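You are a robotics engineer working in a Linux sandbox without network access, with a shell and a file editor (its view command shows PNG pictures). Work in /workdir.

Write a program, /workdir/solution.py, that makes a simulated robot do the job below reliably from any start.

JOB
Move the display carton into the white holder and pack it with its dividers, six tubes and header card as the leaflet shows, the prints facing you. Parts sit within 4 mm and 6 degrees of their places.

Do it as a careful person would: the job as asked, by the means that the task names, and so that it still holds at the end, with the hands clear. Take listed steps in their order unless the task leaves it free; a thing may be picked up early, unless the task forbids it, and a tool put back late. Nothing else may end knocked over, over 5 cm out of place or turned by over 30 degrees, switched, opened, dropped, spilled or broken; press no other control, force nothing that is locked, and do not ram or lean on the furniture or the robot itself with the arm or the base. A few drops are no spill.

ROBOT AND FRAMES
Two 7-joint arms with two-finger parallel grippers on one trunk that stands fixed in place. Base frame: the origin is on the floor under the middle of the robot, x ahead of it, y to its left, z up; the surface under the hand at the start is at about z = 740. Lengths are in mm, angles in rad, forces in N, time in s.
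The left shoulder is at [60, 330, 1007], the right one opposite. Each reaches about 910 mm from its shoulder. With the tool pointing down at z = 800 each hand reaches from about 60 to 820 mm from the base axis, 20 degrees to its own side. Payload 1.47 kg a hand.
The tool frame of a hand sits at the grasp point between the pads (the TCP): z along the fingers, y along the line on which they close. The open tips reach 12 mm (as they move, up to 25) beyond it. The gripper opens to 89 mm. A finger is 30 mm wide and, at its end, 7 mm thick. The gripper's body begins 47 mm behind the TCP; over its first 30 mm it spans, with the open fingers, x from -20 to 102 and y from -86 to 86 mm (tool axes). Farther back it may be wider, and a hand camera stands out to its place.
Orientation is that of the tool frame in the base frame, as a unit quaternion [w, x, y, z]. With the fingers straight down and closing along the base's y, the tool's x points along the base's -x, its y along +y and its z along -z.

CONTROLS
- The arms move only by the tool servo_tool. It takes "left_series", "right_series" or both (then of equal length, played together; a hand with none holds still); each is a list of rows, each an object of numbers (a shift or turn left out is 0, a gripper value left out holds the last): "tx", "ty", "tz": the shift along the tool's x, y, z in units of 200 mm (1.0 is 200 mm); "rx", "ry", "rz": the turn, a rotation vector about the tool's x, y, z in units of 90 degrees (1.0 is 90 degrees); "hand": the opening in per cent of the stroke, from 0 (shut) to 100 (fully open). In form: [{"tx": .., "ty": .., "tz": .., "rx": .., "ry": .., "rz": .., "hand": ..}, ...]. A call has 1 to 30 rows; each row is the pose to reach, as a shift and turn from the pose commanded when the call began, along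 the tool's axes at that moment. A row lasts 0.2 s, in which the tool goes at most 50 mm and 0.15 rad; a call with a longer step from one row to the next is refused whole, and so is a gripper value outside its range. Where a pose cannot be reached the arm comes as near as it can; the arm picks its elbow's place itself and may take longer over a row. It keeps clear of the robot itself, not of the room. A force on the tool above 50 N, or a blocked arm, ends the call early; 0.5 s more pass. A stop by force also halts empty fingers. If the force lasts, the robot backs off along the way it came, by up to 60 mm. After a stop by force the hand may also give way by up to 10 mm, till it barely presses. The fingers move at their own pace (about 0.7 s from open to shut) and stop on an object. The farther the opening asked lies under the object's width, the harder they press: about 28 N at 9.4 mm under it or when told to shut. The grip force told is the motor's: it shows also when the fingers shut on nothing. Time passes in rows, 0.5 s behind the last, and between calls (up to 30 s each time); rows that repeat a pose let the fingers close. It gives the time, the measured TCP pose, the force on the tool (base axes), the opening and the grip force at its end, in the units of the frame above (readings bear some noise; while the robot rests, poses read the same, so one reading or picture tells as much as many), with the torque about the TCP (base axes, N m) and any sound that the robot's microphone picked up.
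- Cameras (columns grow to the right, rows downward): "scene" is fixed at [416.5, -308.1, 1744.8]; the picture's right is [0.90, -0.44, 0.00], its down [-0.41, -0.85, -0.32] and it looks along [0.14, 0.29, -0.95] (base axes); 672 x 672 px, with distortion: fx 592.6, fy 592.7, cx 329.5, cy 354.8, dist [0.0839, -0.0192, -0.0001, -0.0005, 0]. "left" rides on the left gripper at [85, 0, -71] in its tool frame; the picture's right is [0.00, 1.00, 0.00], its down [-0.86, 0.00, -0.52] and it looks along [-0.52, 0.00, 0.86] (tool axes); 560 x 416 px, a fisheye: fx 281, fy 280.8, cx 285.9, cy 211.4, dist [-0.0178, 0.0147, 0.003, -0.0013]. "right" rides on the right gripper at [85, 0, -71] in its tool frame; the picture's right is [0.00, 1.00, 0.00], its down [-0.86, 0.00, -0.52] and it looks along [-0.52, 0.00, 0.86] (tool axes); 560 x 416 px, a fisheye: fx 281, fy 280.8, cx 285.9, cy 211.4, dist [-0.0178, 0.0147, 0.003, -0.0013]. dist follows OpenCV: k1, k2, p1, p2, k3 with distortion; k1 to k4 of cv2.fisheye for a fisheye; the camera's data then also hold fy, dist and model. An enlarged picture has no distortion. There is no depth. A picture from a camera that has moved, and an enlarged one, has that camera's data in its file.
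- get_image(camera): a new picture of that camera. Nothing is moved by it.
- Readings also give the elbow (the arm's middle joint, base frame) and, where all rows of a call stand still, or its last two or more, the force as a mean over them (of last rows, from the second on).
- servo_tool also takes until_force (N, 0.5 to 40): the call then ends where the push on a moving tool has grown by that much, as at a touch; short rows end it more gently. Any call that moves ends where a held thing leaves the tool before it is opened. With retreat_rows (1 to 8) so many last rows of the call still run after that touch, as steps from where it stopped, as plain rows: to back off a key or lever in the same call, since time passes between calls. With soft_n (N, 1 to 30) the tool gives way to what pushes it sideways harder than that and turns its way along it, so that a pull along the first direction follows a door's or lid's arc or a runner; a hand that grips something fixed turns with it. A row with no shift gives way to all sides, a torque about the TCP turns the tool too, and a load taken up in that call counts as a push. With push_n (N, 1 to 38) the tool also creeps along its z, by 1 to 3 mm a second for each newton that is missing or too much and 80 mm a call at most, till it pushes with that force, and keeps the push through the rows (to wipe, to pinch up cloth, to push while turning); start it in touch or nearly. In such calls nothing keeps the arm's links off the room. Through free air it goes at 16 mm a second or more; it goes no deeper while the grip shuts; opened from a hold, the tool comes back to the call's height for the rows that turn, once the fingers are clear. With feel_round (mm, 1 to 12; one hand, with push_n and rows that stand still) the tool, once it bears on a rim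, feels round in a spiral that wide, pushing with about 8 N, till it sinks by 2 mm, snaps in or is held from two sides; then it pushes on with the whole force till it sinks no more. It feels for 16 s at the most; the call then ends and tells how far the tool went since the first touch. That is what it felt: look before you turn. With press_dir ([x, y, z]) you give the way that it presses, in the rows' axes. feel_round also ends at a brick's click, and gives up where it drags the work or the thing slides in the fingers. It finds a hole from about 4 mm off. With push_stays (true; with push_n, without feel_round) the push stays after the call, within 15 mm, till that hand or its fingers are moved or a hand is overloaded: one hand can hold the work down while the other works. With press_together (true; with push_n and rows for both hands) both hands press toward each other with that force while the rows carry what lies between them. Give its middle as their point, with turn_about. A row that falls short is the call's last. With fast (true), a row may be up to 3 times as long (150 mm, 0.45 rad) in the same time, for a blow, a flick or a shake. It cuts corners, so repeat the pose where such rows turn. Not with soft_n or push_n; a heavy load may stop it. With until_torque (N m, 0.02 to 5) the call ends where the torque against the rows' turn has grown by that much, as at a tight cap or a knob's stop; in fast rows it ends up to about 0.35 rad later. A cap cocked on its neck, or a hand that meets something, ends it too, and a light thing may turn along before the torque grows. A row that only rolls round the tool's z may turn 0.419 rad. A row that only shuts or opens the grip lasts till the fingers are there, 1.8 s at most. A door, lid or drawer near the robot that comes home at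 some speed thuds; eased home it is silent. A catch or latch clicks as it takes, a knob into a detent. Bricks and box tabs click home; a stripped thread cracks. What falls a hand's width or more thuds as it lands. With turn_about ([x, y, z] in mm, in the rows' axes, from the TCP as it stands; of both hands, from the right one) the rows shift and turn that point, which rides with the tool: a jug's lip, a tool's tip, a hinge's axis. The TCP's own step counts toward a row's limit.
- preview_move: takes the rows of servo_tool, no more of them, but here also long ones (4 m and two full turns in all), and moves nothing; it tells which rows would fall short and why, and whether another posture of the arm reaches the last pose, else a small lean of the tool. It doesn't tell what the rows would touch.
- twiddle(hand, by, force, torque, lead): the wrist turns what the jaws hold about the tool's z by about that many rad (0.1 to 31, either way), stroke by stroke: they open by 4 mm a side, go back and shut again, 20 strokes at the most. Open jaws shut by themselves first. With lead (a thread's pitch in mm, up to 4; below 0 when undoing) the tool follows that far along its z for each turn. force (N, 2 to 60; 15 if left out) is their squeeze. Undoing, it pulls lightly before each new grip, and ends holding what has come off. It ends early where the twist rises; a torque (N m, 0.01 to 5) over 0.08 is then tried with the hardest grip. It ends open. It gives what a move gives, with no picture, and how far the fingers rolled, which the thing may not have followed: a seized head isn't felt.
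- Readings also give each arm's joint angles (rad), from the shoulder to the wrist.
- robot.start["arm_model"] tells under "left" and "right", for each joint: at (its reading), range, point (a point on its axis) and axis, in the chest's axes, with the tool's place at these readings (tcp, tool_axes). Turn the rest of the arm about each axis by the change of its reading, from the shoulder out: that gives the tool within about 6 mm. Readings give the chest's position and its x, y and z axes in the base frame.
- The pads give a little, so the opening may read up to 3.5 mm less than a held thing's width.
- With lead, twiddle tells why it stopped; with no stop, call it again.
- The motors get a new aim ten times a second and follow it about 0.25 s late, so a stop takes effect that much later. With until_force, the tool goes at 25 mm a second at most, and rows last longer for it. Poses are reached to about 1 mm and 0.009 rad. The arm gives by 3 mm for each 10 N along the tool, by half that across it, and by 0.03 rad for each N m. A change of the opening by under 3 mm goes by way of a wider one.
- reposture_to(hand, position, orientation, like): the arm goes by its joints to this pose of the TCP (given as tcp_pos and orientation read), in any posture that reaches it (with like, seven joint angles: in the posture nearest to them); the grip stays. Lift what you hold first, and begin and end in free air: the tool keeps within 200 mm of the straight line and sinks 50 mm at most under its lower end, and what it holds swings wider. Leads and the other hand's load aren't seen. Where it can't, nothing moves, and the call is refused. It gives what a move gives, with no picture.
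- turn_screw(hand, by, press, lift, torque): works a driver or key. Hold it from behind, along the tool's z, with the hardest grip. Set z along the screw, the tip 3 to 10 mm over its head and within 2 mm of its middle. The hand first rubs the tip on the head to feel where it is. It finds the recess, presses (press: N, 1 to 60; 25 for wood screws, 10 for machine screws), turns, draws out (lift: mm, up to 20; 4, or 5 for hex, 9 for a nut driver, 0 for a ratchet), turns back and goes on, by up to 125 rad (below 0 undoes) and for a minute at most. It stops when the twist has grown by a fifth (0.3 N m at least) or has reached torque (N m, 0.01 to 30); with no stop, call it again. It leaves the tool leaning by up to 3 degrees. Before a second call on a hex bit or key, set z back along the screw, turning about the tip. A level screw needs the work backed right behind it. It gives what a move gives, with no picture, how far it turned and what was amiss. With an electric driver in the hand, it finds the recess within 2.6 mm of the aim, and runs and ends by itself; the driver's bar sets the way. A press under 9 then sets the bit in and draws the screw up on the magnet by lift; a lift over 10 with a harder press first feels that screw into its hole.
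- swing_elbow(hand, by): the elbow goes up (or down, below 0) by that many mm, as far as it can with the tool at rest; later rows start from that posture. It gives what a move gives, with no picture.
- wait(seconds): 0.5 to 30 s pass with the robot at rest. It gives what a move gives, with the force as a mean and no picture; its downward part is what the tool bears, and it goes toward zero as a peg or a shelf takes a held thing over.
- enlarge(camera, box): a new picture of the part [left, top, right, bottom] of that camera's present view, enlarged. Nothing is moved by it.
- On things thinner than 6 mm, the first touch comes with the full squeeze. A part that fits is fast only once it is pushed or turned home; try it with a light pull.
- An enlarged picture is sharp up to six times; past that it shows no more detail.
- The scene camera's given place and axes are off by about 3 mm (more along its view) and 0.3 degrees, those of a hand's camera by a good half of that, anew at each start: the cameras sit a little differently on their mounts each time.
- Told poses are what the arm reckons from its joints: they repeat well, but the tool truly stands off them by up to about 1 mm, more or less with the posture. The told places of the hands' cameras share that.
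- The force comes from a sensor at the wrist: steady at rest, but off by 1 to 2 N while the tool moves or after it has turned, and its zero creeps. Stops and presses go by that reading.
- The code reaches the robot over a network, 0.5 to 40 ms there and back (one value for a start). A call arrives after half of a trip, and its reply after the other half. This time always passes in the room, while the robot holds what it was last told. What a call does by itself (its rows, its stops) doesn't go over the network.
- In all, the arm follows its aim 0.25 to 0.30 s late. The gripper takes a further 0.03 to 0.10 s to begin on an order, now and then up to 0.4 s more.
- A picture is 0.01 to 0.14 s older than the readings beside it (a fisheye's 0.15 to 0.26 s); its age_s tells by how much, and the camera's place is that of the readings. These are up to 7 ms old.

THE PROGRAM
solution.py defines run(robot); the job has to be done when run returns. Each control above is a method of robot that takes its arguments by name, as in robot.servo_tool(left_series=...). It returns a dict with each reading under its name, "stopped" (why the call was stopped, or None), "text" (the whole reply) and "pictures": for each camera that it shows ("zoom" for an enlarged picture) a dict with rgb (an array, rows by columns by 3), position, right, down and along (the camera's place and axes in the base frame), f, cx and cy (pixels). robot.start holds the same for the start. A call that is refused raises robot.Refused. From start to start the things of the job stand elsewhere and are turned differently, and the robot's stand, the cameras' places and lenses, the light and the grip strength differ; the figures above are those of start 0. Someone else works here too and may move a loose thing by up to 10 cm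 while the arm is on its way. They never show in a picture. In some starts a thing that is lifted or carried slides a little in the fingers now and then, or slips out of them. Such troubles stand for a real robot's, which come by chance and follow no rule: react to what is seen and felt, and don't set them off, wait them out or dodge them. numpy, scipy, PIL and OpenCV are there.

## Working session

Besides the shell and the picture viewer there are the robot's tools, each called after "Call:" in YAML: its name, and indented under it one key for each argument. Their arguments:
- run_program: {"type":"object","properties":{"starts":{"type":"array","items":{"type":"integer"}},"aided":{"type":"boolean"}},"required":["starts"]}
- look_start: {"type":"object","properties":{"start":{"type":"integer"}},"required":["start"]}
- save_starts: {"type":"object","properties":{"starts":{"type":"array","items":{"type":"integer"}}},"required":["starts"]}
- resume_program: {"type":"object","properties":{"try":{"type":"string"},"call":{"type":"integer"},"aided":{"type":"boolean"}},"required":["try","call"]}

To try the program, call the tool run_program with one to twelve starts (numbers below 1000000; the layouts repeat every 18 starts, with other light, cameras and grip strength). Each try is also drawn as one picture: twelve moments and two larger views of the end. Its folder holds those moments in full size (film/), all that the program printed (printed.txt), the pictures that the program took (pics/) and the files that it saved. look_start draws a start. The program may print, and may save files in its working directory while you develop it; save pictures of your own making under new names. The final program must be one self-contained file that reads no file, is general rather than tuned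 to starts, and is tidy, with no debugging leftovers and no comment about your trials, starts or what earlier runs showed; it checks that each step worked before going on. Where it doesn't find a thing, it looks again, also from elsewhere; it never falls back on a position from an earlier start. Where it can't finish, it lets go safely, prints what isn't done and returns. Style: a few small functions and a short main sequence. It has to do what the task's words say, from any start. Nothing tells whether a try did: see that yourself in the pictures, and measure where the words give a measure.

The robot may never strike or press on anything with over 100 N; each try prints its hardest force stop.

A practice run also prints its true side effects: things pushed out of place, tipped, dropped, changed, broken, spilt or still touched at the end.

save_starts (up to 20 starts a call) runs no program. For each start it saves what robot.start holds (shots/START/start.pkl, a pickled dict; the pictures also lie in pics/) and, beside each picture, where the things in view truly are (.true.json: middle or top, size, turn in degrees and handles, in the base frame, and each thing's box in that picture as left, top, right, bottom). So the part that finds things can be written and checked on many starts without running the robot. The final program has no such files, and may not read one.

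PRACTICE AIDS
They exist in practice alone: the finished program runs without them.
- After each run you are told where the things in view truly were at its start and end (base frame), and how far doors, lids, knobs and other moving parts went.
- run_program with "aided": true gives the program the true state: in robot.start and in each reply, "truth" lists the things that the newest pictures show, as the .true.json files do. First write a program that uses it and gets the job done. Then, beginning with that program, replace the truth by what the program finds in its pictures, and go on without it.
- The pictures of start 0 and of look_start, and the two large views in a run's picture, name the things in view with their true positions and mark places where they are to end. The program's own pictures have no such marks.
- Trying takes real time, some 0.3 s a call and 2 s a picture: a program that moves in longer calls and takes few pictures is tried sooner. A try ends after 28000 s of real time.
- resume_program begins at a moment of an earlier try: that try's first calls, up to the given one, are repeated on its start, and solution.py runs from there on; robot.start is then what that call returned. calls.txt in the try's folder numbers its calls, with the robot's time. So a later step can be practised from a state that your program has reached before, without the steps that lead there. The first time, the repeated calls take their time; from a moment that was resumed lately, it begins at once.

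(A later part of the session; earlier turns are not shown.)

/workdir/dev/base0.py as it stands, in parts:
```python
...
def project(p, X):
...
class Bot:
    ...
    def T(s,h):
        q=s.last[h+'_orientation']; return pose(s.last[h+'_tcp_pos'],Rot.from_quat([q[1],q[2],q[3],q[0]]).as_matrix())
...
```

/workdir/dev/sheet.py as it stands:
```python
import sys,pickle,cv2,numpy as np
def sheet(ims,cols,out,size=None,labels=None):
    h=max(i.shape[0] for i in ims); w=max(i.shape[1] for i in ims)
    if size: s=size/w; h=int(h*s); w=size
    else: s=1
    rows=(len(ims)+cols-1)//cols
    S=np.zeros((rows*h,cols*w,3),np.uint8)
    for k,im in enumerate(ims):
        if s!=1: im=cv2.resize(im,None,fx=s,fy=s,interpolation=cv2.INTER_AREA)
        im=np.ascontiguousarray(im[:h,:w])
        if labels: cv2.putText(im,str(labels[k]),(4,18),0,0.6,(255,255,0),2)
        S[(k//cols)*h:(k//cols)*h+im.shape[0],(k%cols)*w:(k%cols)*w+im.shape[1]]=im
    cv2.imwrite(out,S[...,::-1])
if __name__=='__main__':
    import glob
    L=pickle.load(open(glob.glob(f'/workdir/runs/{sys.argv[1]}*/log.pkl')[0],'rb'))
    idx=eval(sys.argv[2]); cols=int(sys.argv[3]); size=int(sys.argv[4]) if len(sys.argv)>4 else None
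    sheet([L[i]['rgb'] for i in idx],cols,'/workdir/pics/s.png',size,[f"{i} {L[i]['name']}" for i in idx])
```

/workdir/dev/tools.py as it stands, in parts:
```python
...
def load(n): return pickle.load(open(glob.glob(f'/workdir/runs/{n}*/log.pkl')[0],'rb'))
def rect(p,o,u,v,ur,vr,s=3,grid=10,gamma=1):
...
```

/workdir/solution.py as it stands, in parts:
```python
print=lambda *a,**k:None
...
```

View /workdir/pics/s.png

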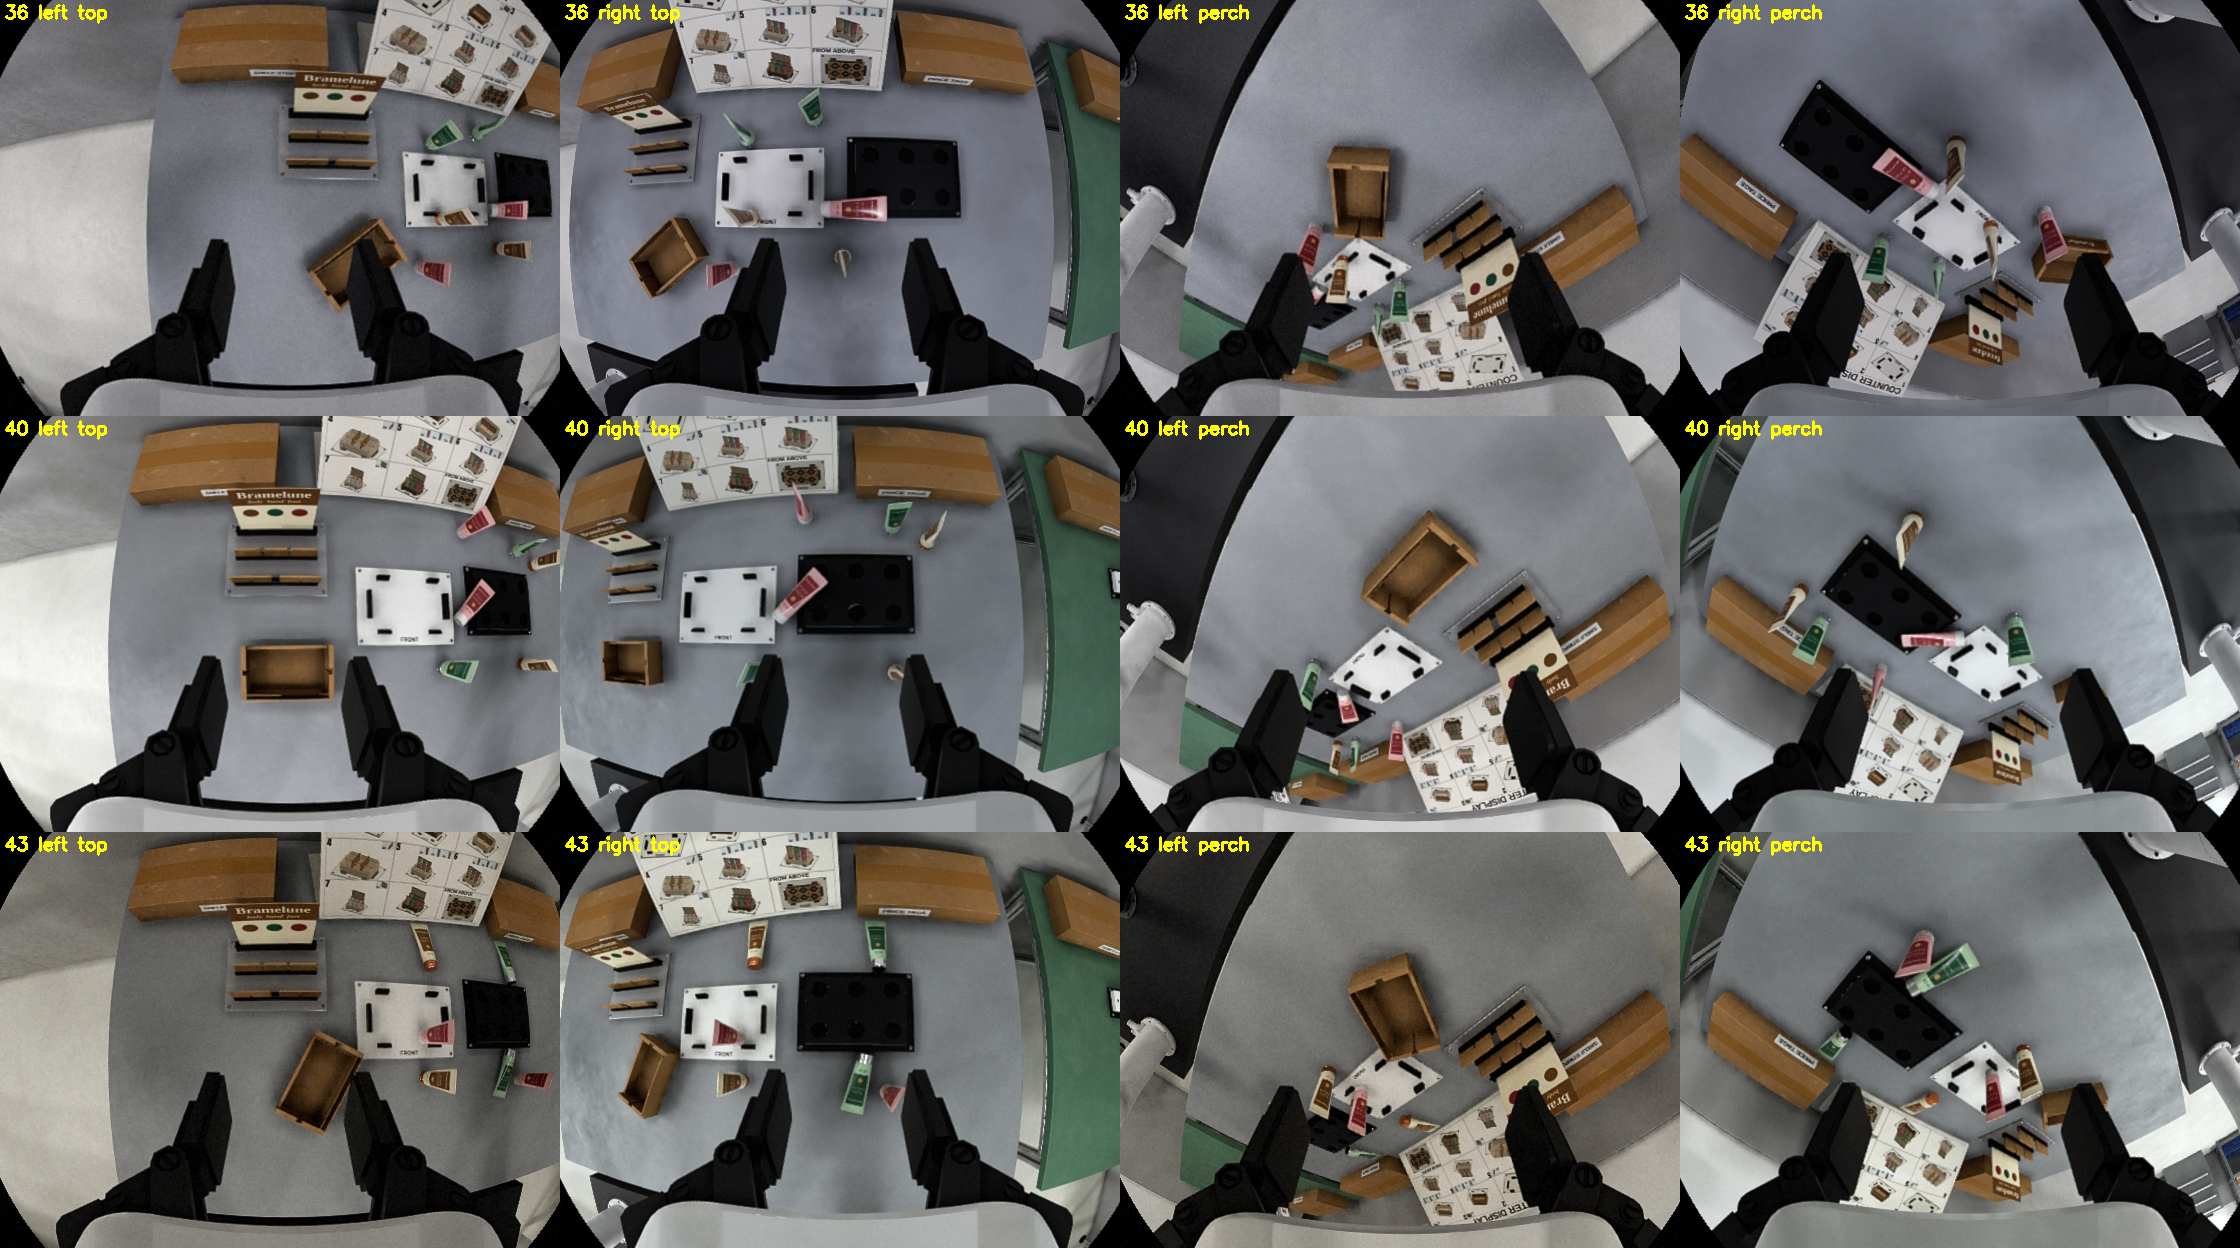

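```bash
cd /workdir/dev; cat >> tools.py <<'E'
def L_(s): return pickle.load(open(sorted(glob.glob(f'/workdir/runs/*_start{s}/log.pkl'))[-1],'rb'))
E
cat > t2.py <<'E'
exec(open('tools.py').read())
ims=[];lab=[]
for s in range(36,54):
    L=L_(s); ims.append(L[4]['rgb'][60:420]); lab.append(s)
sheet(ims,4,'/workdir/pics/s.png',None,lab)
ims=[];lab=[]
for s in (36,41):
    L=L_(s)
    for i in (1,3,6,8): ims.append(L[i]['rgb']); lab.append(f"{s} {L[i]['cam']} {L[i]['name']}")
sheet(ims,4,'/workdir/pics/a.png',480,lab)
print({t['name'] for s in range(36,54) for p in L_(s) for t in p['truth']})
E
python3 t2.py
```

```text
{'header card', 'display tube', 'long divider', 'display carton', 'short divider'}
```

View /workdir/pics/s.png

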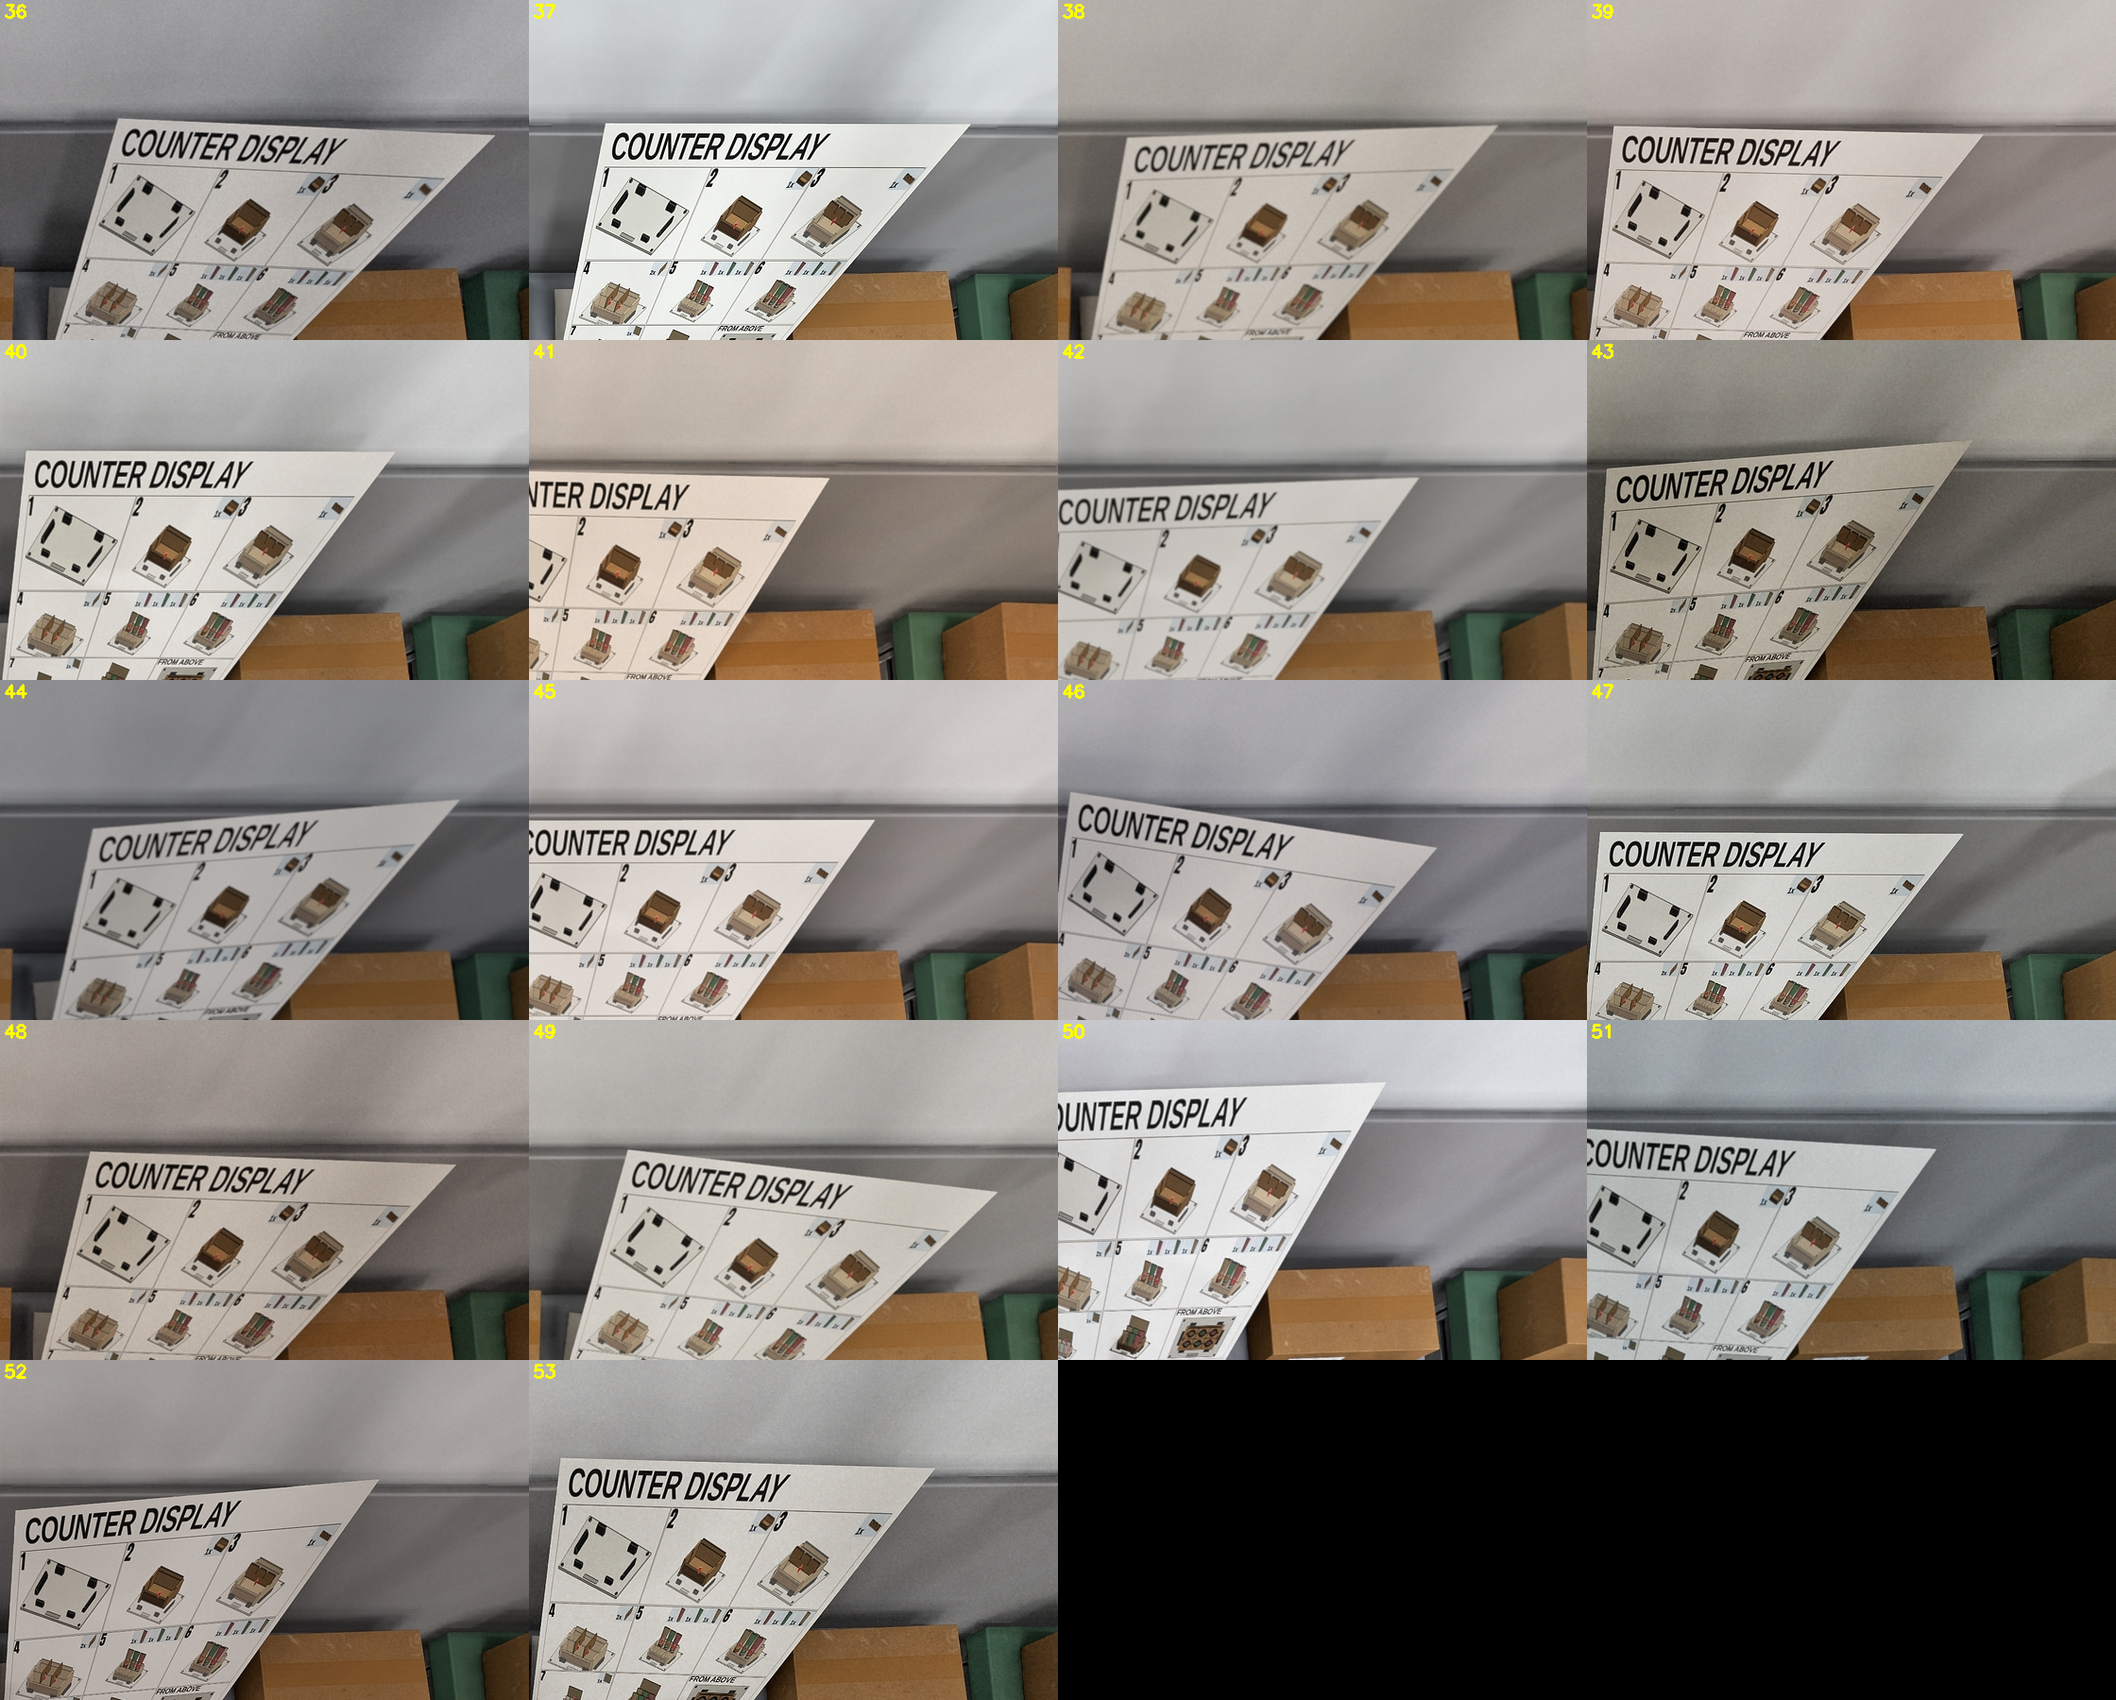

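View /workdir/pics/a.png

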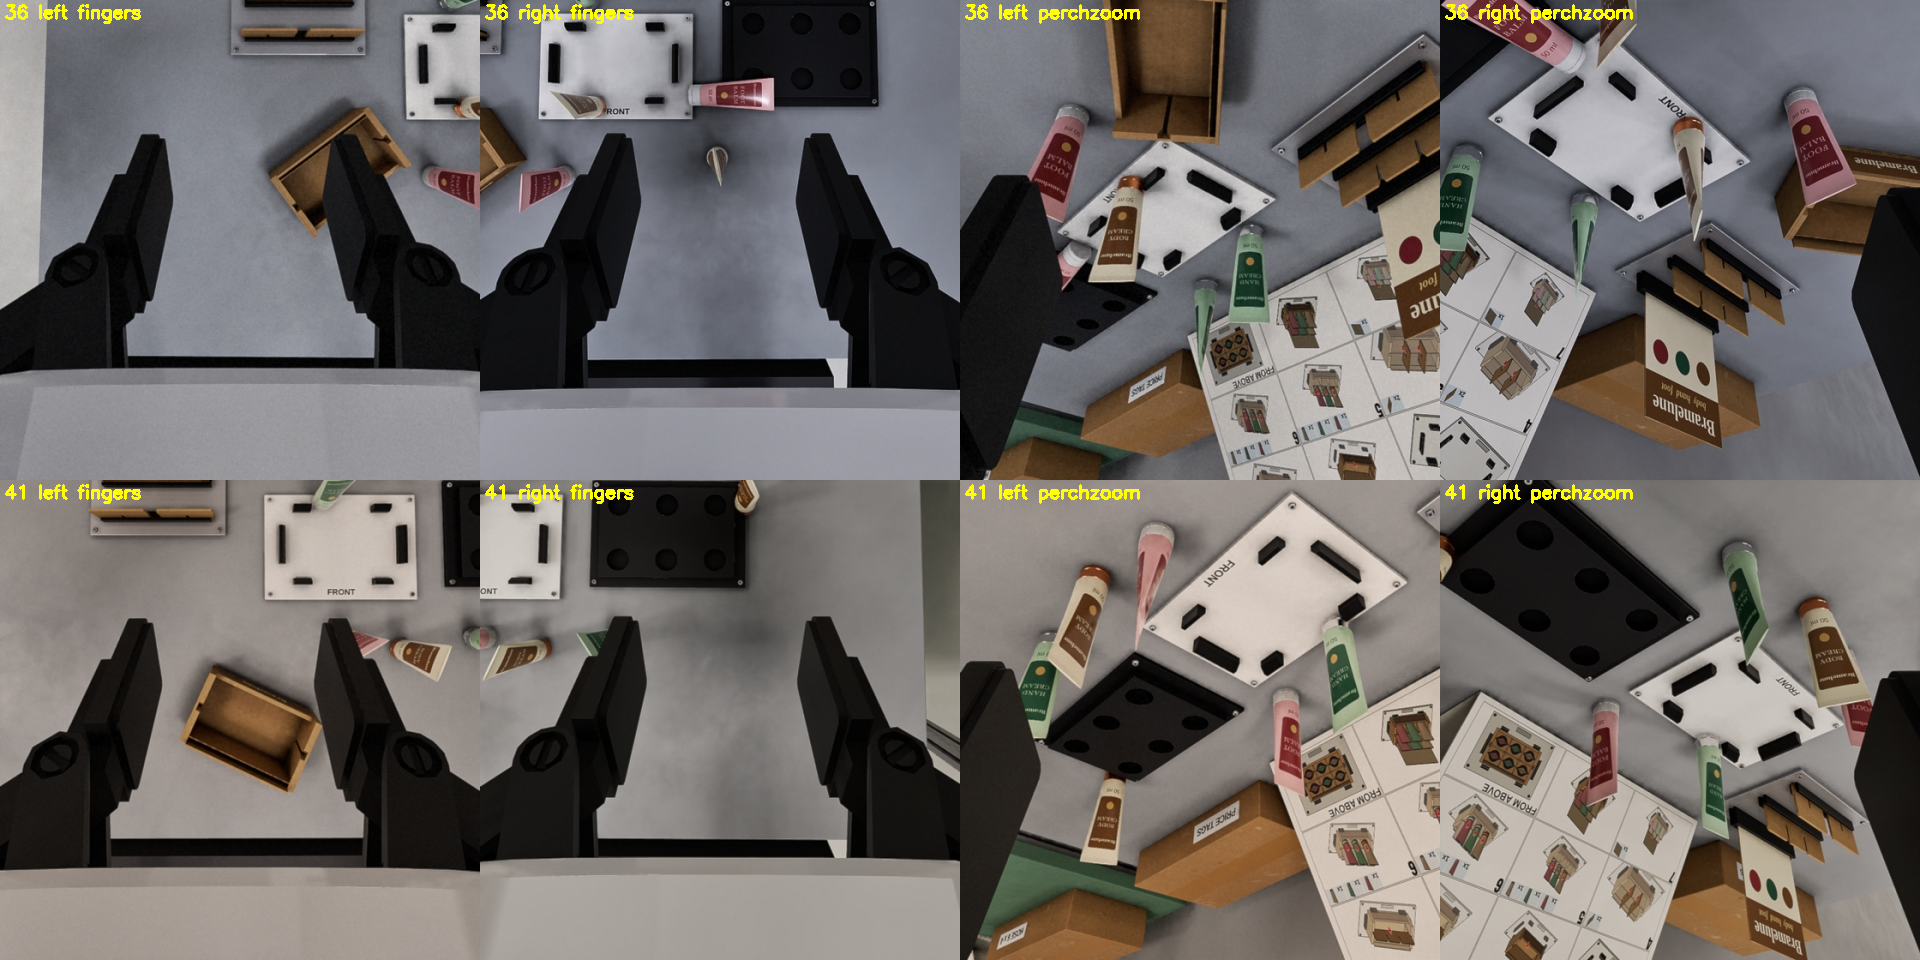

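```bash
cd /workdir/dev; cat > t3.py <<'E'
exec(open('tools.py').read())
seen={}
for i in range(36):
    for c in ['scene','left','right']:
        for t in json.load(open(f'/workdir/shots/{i}/pics/000_{c}.true.json'))['things']:
            if not any(k in t['name'] for k in ('tube','divider','carton','header')): seen[(i%18,t['name'],tuple(t['centre']))]=t
for k,t in sorted(seen.items()): print(k[0],t['name'],t['centre'],t['size'],t['yaw'])
L=L_(36)
for p in L: print(p['cam'],p['name'],round(p['f']),round(p['cx']),round(p['cy']),p['rgb'].shape,[k for k in p if k not in('rgb','truth','TL','TR','gap','cam','name')] if p['name'] in('top','fingers') and p['cam']=='left' else '')
for s in (36,41,43):
    L=L_(s)
    for a,b in ((0,1),(2,3),(5,6),(7,8)):
        X=np.array([[400,-150+350*(a in(0,5)),740.]]) if a<4 else np.array([[720,-20,740.]])
        o=[]
        for p in (L[a],L[b]):
            u,v=project(p,X)[0].astype(int); o.append(p['rgb'][max(v-2,0):v+3,max(u-2,0):u+3].reshape(-1,3).mean(0))
        print(s,a,o)
ims=[]
L=L_(41)
p=L[1]; T=p['TL']
for y in (26.4,-26.4):
    ims.append(rect(p,T[:3,3]+y*T[:3,1],T[:3,0],T[:3,2],(-25,25),(-30,30),s=10,grid=5,gamma=.5))
ims.append(rect(p,T[:3,3]+16*T[:3,0],T[:3,1],T[:3,2],(-75,75),(-60,30),s=6.66,grid=5,gamma=.5))
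cv2.imwrite('/workdir/pics/s.png',np.hstack([i[:599] for i in ims])[...,::-1])
E
python3 t3.py 2>&1 | grep -v Warn
```

```text
0 leaflet [918.0, -173.0, 873.0] [420.0, 193.0, 265.0] -93.0
8 leaflet [915.0, -155.0, 873.0] [420.0, 193.0, 265.0] -85.0
17 taped parcel [925.0, 330.0, 775.0] [320.0, 170.0, 70.0] -92.0
left top 281 286 211 (416, 560, 3) ['position', 'right', 'down', 'along', 'f', 'cx', 'cy', 'fy', 'dist', 'model', 'age_s']
left fingers 423 281 114 (560, 560, 3) ['position', 'right', 'down', 'along', 'f', 'cx', 'cy', 'age_s']
right top 281 286 211 (416, 560, 3) 
right fingers 423 281 114 (560, 560, 3) 
left leaflet 277 -34 594 (560, 560, 3) 
left perch 281 286 211 (416, 560, 3) 
left perchzoom 666 353 98 (560, 560, 3) 
right perch 281 286 211 (416, 560, 3) 
right perchzoom 658 232 114 (560, 560, 3) 
scene scene 577 330 355 (672, 672, 3) 
36 0 [array([135.44, 138.44, 146.32]), array([135.4 , 138.12, 146.64])]
36 2 [array([16.12, 16.56, 18.72]), array([18.12, 18.52, 21.28])]
36 5 [array([120.24, 121.8 , 129.6 ]), array([112.72, 115.68, 121.92])]
36 7 [array([105.04, 108.36, 118.44]), array([109.44, 112.56, 122.2 ])]
41 0 [array([150.  , 110.12,  68.6 ]), array([163.12, 123.6 ,  77.2 ])]
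41 2 [array([18.04, 17.64, 15.68]), array([22.96, 22.52, 20.12])]
41 5 [array([131.96, 123.84, 119.96]), array([136.56, 127.56, 122.44])]
41 7 [array([125.72, 121.68, 119.12]), array([126.68, 122.04, 119.44])]
43 0 [array([100.68, 100.  ,  96.96]), array([108.76, 106.  , 104.04])]
43 2 [array([16.6 , 17.72, 17.  ]), array([18.56, 20.12, 19.4 ])]
43 5 [array([108.24, 108.16, 104.72]), array([109.72, 108.56, 106.16])]
43 7 [array([129.56, 134.64, 136.08]), array([126.6 , 131.12, 132.88])]
```

View /workdir/pics/s.png

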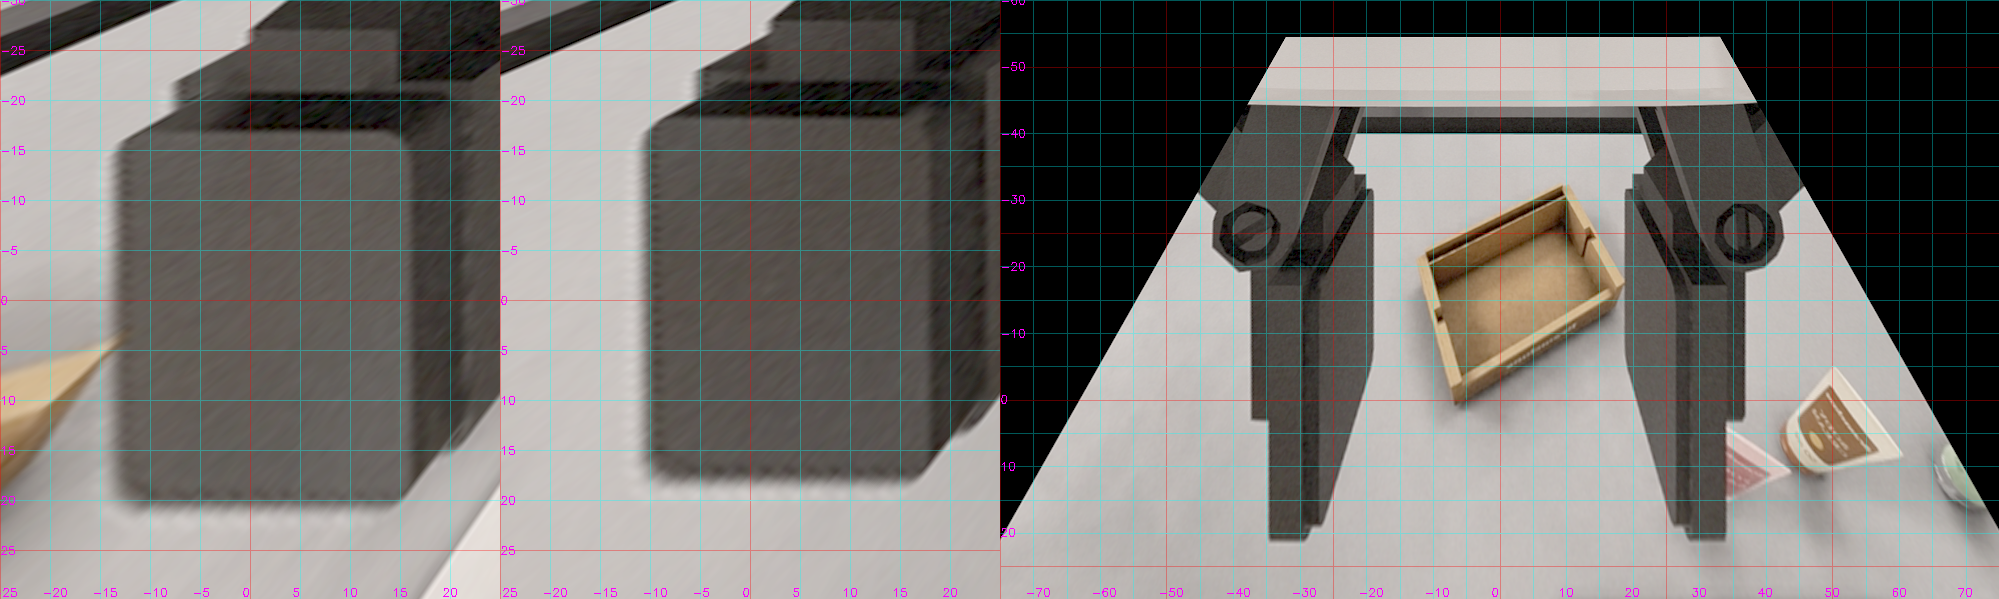

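```bash
cd /workdir; ls dev runs | head -70; cd dev; cat > t4.py <<'E'
exec(open('tools.py').read())
L=load('006')
for i,p in enumerate(L): print(i,p['cam'],p['name'],p['gap'],end=' | ')
E
python3 t4.py
```

```text
dev:
base0.py
ex1.py
ex2.py
ex3.py
ex4.py
ex5.py
fit0.py
g1.py
g2.py
g3.py
g4.py
g5.py
kin0.py
lst.py
qh.pkl
sheet.py
t1.py
t2.py
t3.py
tools.py

runs:
002_start6
003_start9
004_start9
006_start9
007_start9
008_start36
008_start37
008_start38
008_start39
008_start40
008_start41
008_start42
008_start43
008_start44
008_start45
008_start46
008_start47
009_start48
009_start49
009_start50
009_start51
009_start52
009_start53
0 right holder (88.8, 88.8) | 1 right holder (88.8, 88.8) | 2 right holder (88.8, 88.8) | 3 right holder (88.8, 88.8) | 4 right holder (88.8, 88.8) | 5 right holder (88.8, 88.8) | 6 right holder (88.8, 88.8) | 7 right holder (88.8, 88.8) | 8 right tray (88.8, 88.8) | 9 right tray (88.8, 88.8) | 10 right tray (88.8, 88.8) | 11 right tray (88.8, 88.8) | 12 left holder (88.8, 88.8) | 13 left holder (88.8, 88.8) | 14 left holder (88.8, 88.8) | 15 left holder (88.8, 88.8) | 16 left holder (88.8, 88.8) | 17 left holder (88.8, 88.8) | 18 left holder (88.8, 88.8) | 19 left carton (88.8, 88.8) | 20 left carton (88.8, 88.8) | 21 left carton (88.8, 88.8) | 22 left carton (88.8, 88.8) | 23 left carton (88.8, 88.8) | 24 left carton (88.8, 88.8) | 25 left carton (88.8, 88.8) | 26 left carton (88.8, 88.8) | 27 left carton (88.8, 88.8) | 28 left rack (88.8, 88.8) | 29 left rack (88.8, 88.8) | 30 left rack (88.8, 88.8) | 31 left rack (88.8, 88.8) | 32 left rack (88.8, 88.8) | 33 left rack (88.8, 88.8) | 34 scene rack (88.8, 88.8) | 35 scene carton (88.8, 88.8) | 36 scene holder (88.8, 88.8) | 37 scene tray (88.8, 88.8) | 38 scene all (88.8, 88.8) | 39 right leaflet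 (88.8, 88.8) | 
```

```bash
mkdir -p /workdir/src; cd /workdir/src; cat > p1_geom.py <<'E'
"""Packs the counter display: carton into the holder, then dividers, tubes and header card.

Every thing is a union of coloured convex solids. The two hand cameras find the things by
colour and measure them by their edges; the same solids serve to plan clear grips and ways.
Lengths are in mm, angles in degrees, joint angles in rad.
"""
from collections import namedtuple
from functools import cached_property, lru_cache
from itertools import product

import cv2
import numpy as np
from numpy.linalg import inv, norm
from scipy.spatial import ConvexHull
from scipy.spatial.transform import Rotation

BENCH_TOP = 740.0
ANY, GREY, WHITE, BLACK, BROWN, CREAM, PINK, RED, MINT, GREEN = range(10)
RANDOM = np.random.default_rng(0)


# ---------------------------------------------------------------- geometry

def pose(shift=(0, 0, 0), rx=0, ry=0, rz=0):
    matrix = np.eye(4)
    matrix[:3, :3] = Rotation.from_euler("xyz", [rx, ry, rz], degrees=True).as_matrix()
    matrix[:3, 3] = shift
    return matrix


def nudged(poses, steps, pivot):
    """The poses shifted and turned about their own point `pivot` by steps of six numbers."""
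    turns = Rotation.from_rotvec(np.radians(steps[..., 3:])).as_matrix() @ poses[..., :3, :3]
    result = np.array(np.broadcast_to(poses, turns.shape[:-2] + (4, 4)))
    result[..., :3, 3] += steps[..., :3] + (poses[..., :3, :3] - turns) @ pivot
    result[..., :3, :3] = turns
    return result


def carried(poses, points):
    return points @ np.swapaxes(poses[..., :3, :3], -1, -2) + poses[..., None, :3, 3]


def turn_between(start, end):
    """The rotation vector (rad, base axes) that turns one pose into another."""
    return cv2.Rodrigues(end[:3, :3] @ start[:3, :3].T)[0].ravel()


def unit(vectors):
    return vectors / (norm(vectors, axis=-1, keepdims=True) + 1e-12)


def prism(outline, axis, low, high):
    return np.vstack([np.insert(np.array(outline, float), axis, end, 1) for end in (low, high)])


def box(xs, ys, zs):
    return np.array(list(product(xs, ys, zs)), float)


def both(points, axis=1):
    return [points, points * np.where(np.arange(3) == axis, -1, 1)]


class Shape:
    """Convex solids, given as {colour: [corner points, ...]}."""

    def __init__(self, solids):
        self.colours = [colour for colour in solids for _ in solids[colour]]
        self.hulls = [ConvexHull(points) for colour in solids for points in solids[colour]]
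        self.corners = [hull.points[hull.vertices] for hull in self.hulls]
        self.planes = [np.unique(hull.equations.round(6), axis=0) for hull in self.hulls]
        points = np.vstack(self.corners)
        self.middle = (points.min(0) + points.max(0)) / 2
        self.radius = norm(points - self.middle, axis=1).max()

    @cached_property
    def surface(self):
        """Evenly strewn points of the open surface, with their normals and colours."""
        triangles = np.vstack([hull.points[hull.simplices] for hull in self.hulls])
        normals = np.vstack([hull.equations[:, :3] for hull in self.hulls])
        colours = np.repeat(self.colours, [len(hull.simplices) for hull in self.hulls])
        areas = norm(np.cross(*np.diff(triangles, axis=1).swapaxes(0, 1)), axis=1)
        pick = RANDOM.choice(len(areas), 8000, p=areas / areas.sum())
        points = np.einsum("nk,nkc->nc", RANDOM.dirichlet([1, 1, 1], len(pick)), triangles[pick])
        outside = np.c_[points + 0.05 * normals[pick], np.ones(len(pick))]
        free = np.all([(outside @ planes.T).max(1) > 0 for planes in self.planes], 0)
        return points[free], normals[pick[free]], colours[pick[free]]

    @cached_property
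    def edges(self):
        """Points along all edges, with the edges' directions."""
        points, directions = [], []
        for hull in self.hulls:
            for face, k in np.ndindex(hull.neighbors.shape):
                other = hull.neighbors[face, k]
                if other > face and not np.allclose(*hull.equations[[face, other]], atol=1e-4):
                    a, b = hull.points[np.delete(hull.simplices[face], k)]
                    count = int(norm(b - a) / (self.radius / 40)) + 1
                    points.append(a + np.outer((np.arange(count) + 0.5) / count, b - a))
                    directions.append(np.tile(unit(b - a), (count, 1)))
        return np.vstack(points), np.vstack(directions)


class Body:
    def __init__(self, shape, place, name="robot"):
        self.shape, self.pose, self.name = shape, place, name
        self.pivot = shape.middle if shape else np.zeros(3)

    @property
    def middle(self):
        return carried(self.pose, self.pivot)[0]


class Solids:
    """The convex solids of some bodies, in the base frame."""

    def __init__(self, bodies):
        self.owners = [body for body in bodies for _ in body.shape.colours]
        self.colours = np.array([colour for body in bodies for colour in body.shape.colours])
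        self.corners = [carried(b.pose, points) for b in bodies for points in b.shape.corners]
        self.planes = [planes @ back for b in bodies for back in [inv(b.pose)]
                       for planes in b.shape.planes]

    def cast(self, origin, rays):
        """Range, normal and colour of what each ray meets first."""
        depth, normal = np.full(len(rays), 1e5), np.zeros((len(rays), 3))
        colour = np.full(len(rays), GREY)
        for corners, planes, paint in zip(self.corners, self.planes, self.colours):
            sight = unit(corners - origin)
            axis = unit(sight.mean(0))
            cone = (sight @ axis).min()
            near = np.nonzero(rays @ axis >= (cone if cone > 0 else -1))[0]
            slope = rays[near] @ planes[:, :3].T + 1e-12
            ranges = -(planes[:, :3] @ origin + planes[:, 3]) / slope
            entries = np.where(slope < 0, ranges, -np.inf)
            entry, leave = entries.max(1), np.where(slope > 0, ranges, np.inf).min(1)
            hit = (entry > 0) & (entry < np.minimum(leave, depth[near]))
            depth[near[hit]], colour[near[hit]] = entry[hit], paint
            normal[near[hit]] = planes[entries[hit].argmax(1), :3]
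        return depth, normal, colour

    @cached_property
    def packed(self):
        starts = [np.cumsum([0] + [len(a) for a in arrays[:-1]])
                  for arrays in (self.corners, self.planes)]
        return np.vstack(self.corners), np.vstack(self.planes), *starts

    def gaps(self, other):
        """A lower bound of the distance between each of these solids and each of the other's."""
        def beyond(a, b):
            heights = a.packed[0] @ b.packed[1][:, :3].T
            lowest = np.minimum.reduceat(heights, a.packed[2], 0) + b.packed[1][:, 3]
            return np.maximum.reduceat(lowest, b.packed[3], 1)
        return np.maximum(beyond(self, other), beyond(other, self).T)


# ---------------------------------------------------------------- the things
# Own frames: origin at the middle of the underside, x through the printed face, y along it.

def slice_of_tube(heights, share=1.0, coat=0.0):
    angles = np.radians([0, 14, 28, 42, 55, 72, 90])
    angles = angles[np.sin(angles) <= share + 1e-3]
    rings = []
    for z, xs, ys in product(heights, (1, -1), (1, -1)):
        thick, wide = (np.interp(z, [16, 112], ends) for ends in ([14.7, 0.7], [14.7, 22]))
        rings += [(xs * (thick * np.cos(a) + coat), ys * wide * np.sin(a), z) for a in angles]
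    return np.array(rings)


def tube_shape(body, label):
    cap = prism([(15 * np.cos(a), 15 * np.sin(a)) for a in np.arange(24) * np.pi / 12], 2, 0, 16)
    pieces = [slice_of_tube(z) for z in ((16, 39), (39, 72), (72, 102), (102, 112), (112, 118))]
    return Shape({ANY: [cap], body: pieces,
                  label: [slice_of_tube(z, 0.82, 0.25) for z in ((39, 72), (72, 102))]})


def card(outline):
    return prism(outline, 0, -1.5, 1.5)


def holder_shape():
    def block(face):
        return [(face, 6), (face + 10, 6), (face + 10, 22.4), (face + 5, 22.4), (face, 14.9)]
    blocks = [b for half in both(prism(block(48.7), 1, 45, 71)) for b in both(half, 0)]
    return Shape({WHITE: [box((-80, 76), (-112, 112), (5.5, 6))],
                  BLACK: blocks + both(prism(block(82.3), 0, -28, 28))})


def carton_shape():
    ends = [prism([(x, 0), (x, 56), (-2 + 6 * side, 56), (-2 + 2 * side, 49), (-2 + 2 * side, 0)],
                  1, 72, 78) for x, side in ((-47.3, -1), (47.3, 1))]
    ends.append(box((-47.3, 47.3), (78, 81), (0, 56)))
    return Shape({BROWN: [box((-47.3, 47.3), (-81, 81), (0, 3)),
                          box((-47.3, -41.5), (-72, 72), (0, 40)),
                          box((44.3, 47.3), (-72, 72), (0, 66)),
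                          prism([(37.5, 0), (37.5, 56), (38.5, 56), (41.4, 51), (41.4, 0)],
                                1, -72, 72)] + [half for end in ends for half in both(end)]})


SHAPES = {
    "leaflet": Shape({WHITE: [prism([(-97, 0), (-94, 0), (72, 265), (69, 265)], 1, -210, 210)]}),
    "parcel": Shape({BROWN: [box((-85, 85), (-160, 160), (0, 70))]}),
    "holder": holder_shape(),
    "tray": Shape({BLACK: [box((-79, 79), (-114, 114), (0, 6)),
                           box((-65.5, 65.5), (-98, 98), (6, 20))]}),
    "rack": Shape({ANY: [box((-77.5, 77.5), (-99.6, 99.6), (5.5, 6))],
                   BLACK: [box((x + 1.8 * s, x + 6.7 * s), (-79.6, 79.6), (6, top))
                           for x, top in ((-52, 19.2), (0, 19.2), (52, 31.4)) for s in (1, -1)]}),
    "carton": carton_shape(),
    "long divider": Shape({BROWN: [
        card([(-75, 0), (75, 0), (77, 4), (77, 23.5), (-77, 23.5), (-77, 4)]),
        card([(-22.5, 23.5), (22.5, 23.5), (22.5, 42), (19.5, 48), (-19.5, 48), (-22.5, 42)]),
        *both(card([(26.5, 23.5), (77, 23.5), (77, 48), (29.5, 48), (26.5, 42)]))]}),
    "short divider": Shape({BROWN: [
        box((-1.5, 1.5), (-38.5, 38.5), (24.5, 48)),
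        *both(card([(1.9, 0), (36.5, 0), (38.5, 4), (38.5, 24.5), (1.9, 24.5)]))]}),
    "header card": Shape({CREAM: [box((-1, 1), (-70, 70), (0, 112))],
                          BROWN: [box((-1, 1), (-70, 70), (112, 170))]}),
    "cream tube": tube_shape(CREAM, BROWN),
    "green tube": tube_shape(MINT, GREEN),
    "pink tube": tube_shape(PINK, RED),
}
BENCH = Body(Shape({GREY: [box((200, 1200), (-900, 900), (-30, 0))]}),
             pose((0, 0, BENCH_TOP)), "bench")


def fingertip(gap):
    """How far the fingertips reach beyond the TCP."""
    return np.sqrt(55 ** 2 - (gap / 2 - 10) ** 2) - 31


@lru_cache(None)
def gripper_shape(gap):
    y, z = gap / 2, fingertip(gap)
    finger = [box((-15, 15), (y, y + 2), (z - 39.5, z - 2)),
              box((-16, 16), (y + 2, y + 7), (z - 39.5, z)),
              box((-12, 12), (y + 6, y + 13), (z - 45, z - 12))]
    links = prism([(y + 3, z - 44), (y + 14, z - 36), (y + 24, z - 42), (52 + 0.45 * gap, z - 66),
                   (52 + 0.4 * gap, z - 84), (15, -50)], 0, -12, 12)
    palm = np.vstack([box((-26, 26), (-53, 53), [-47]), box((-39, 39), (-53, 53), [-190])])
    return Shape({BLACK: [half for part in finger for half in both(part)],
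                  ANY: [*both(links), palm, box((-58, -26), (-18, 18), (-122, -85)),
                        box((26, 110), (-14, 14), (-112, -72))]})
E
cd ../dev; cat > t5.py <<'E'
exec(open('tools.py').read())
ims=[]
for s in (36,44,50):
    L=L_(s)
    ims.append(np.hstack([rect(L[i],(0,0,740),(0,-1,0),(-1,0,0),(-650,850),(-1100,-150),s=.7,grid=50) for i in (0,2)]))
cv2.imwrite('/workdir/pics/s.png',np.vstack(ims)[...,::-1])
E
python3 t5.py
```

```text
(no output)
```

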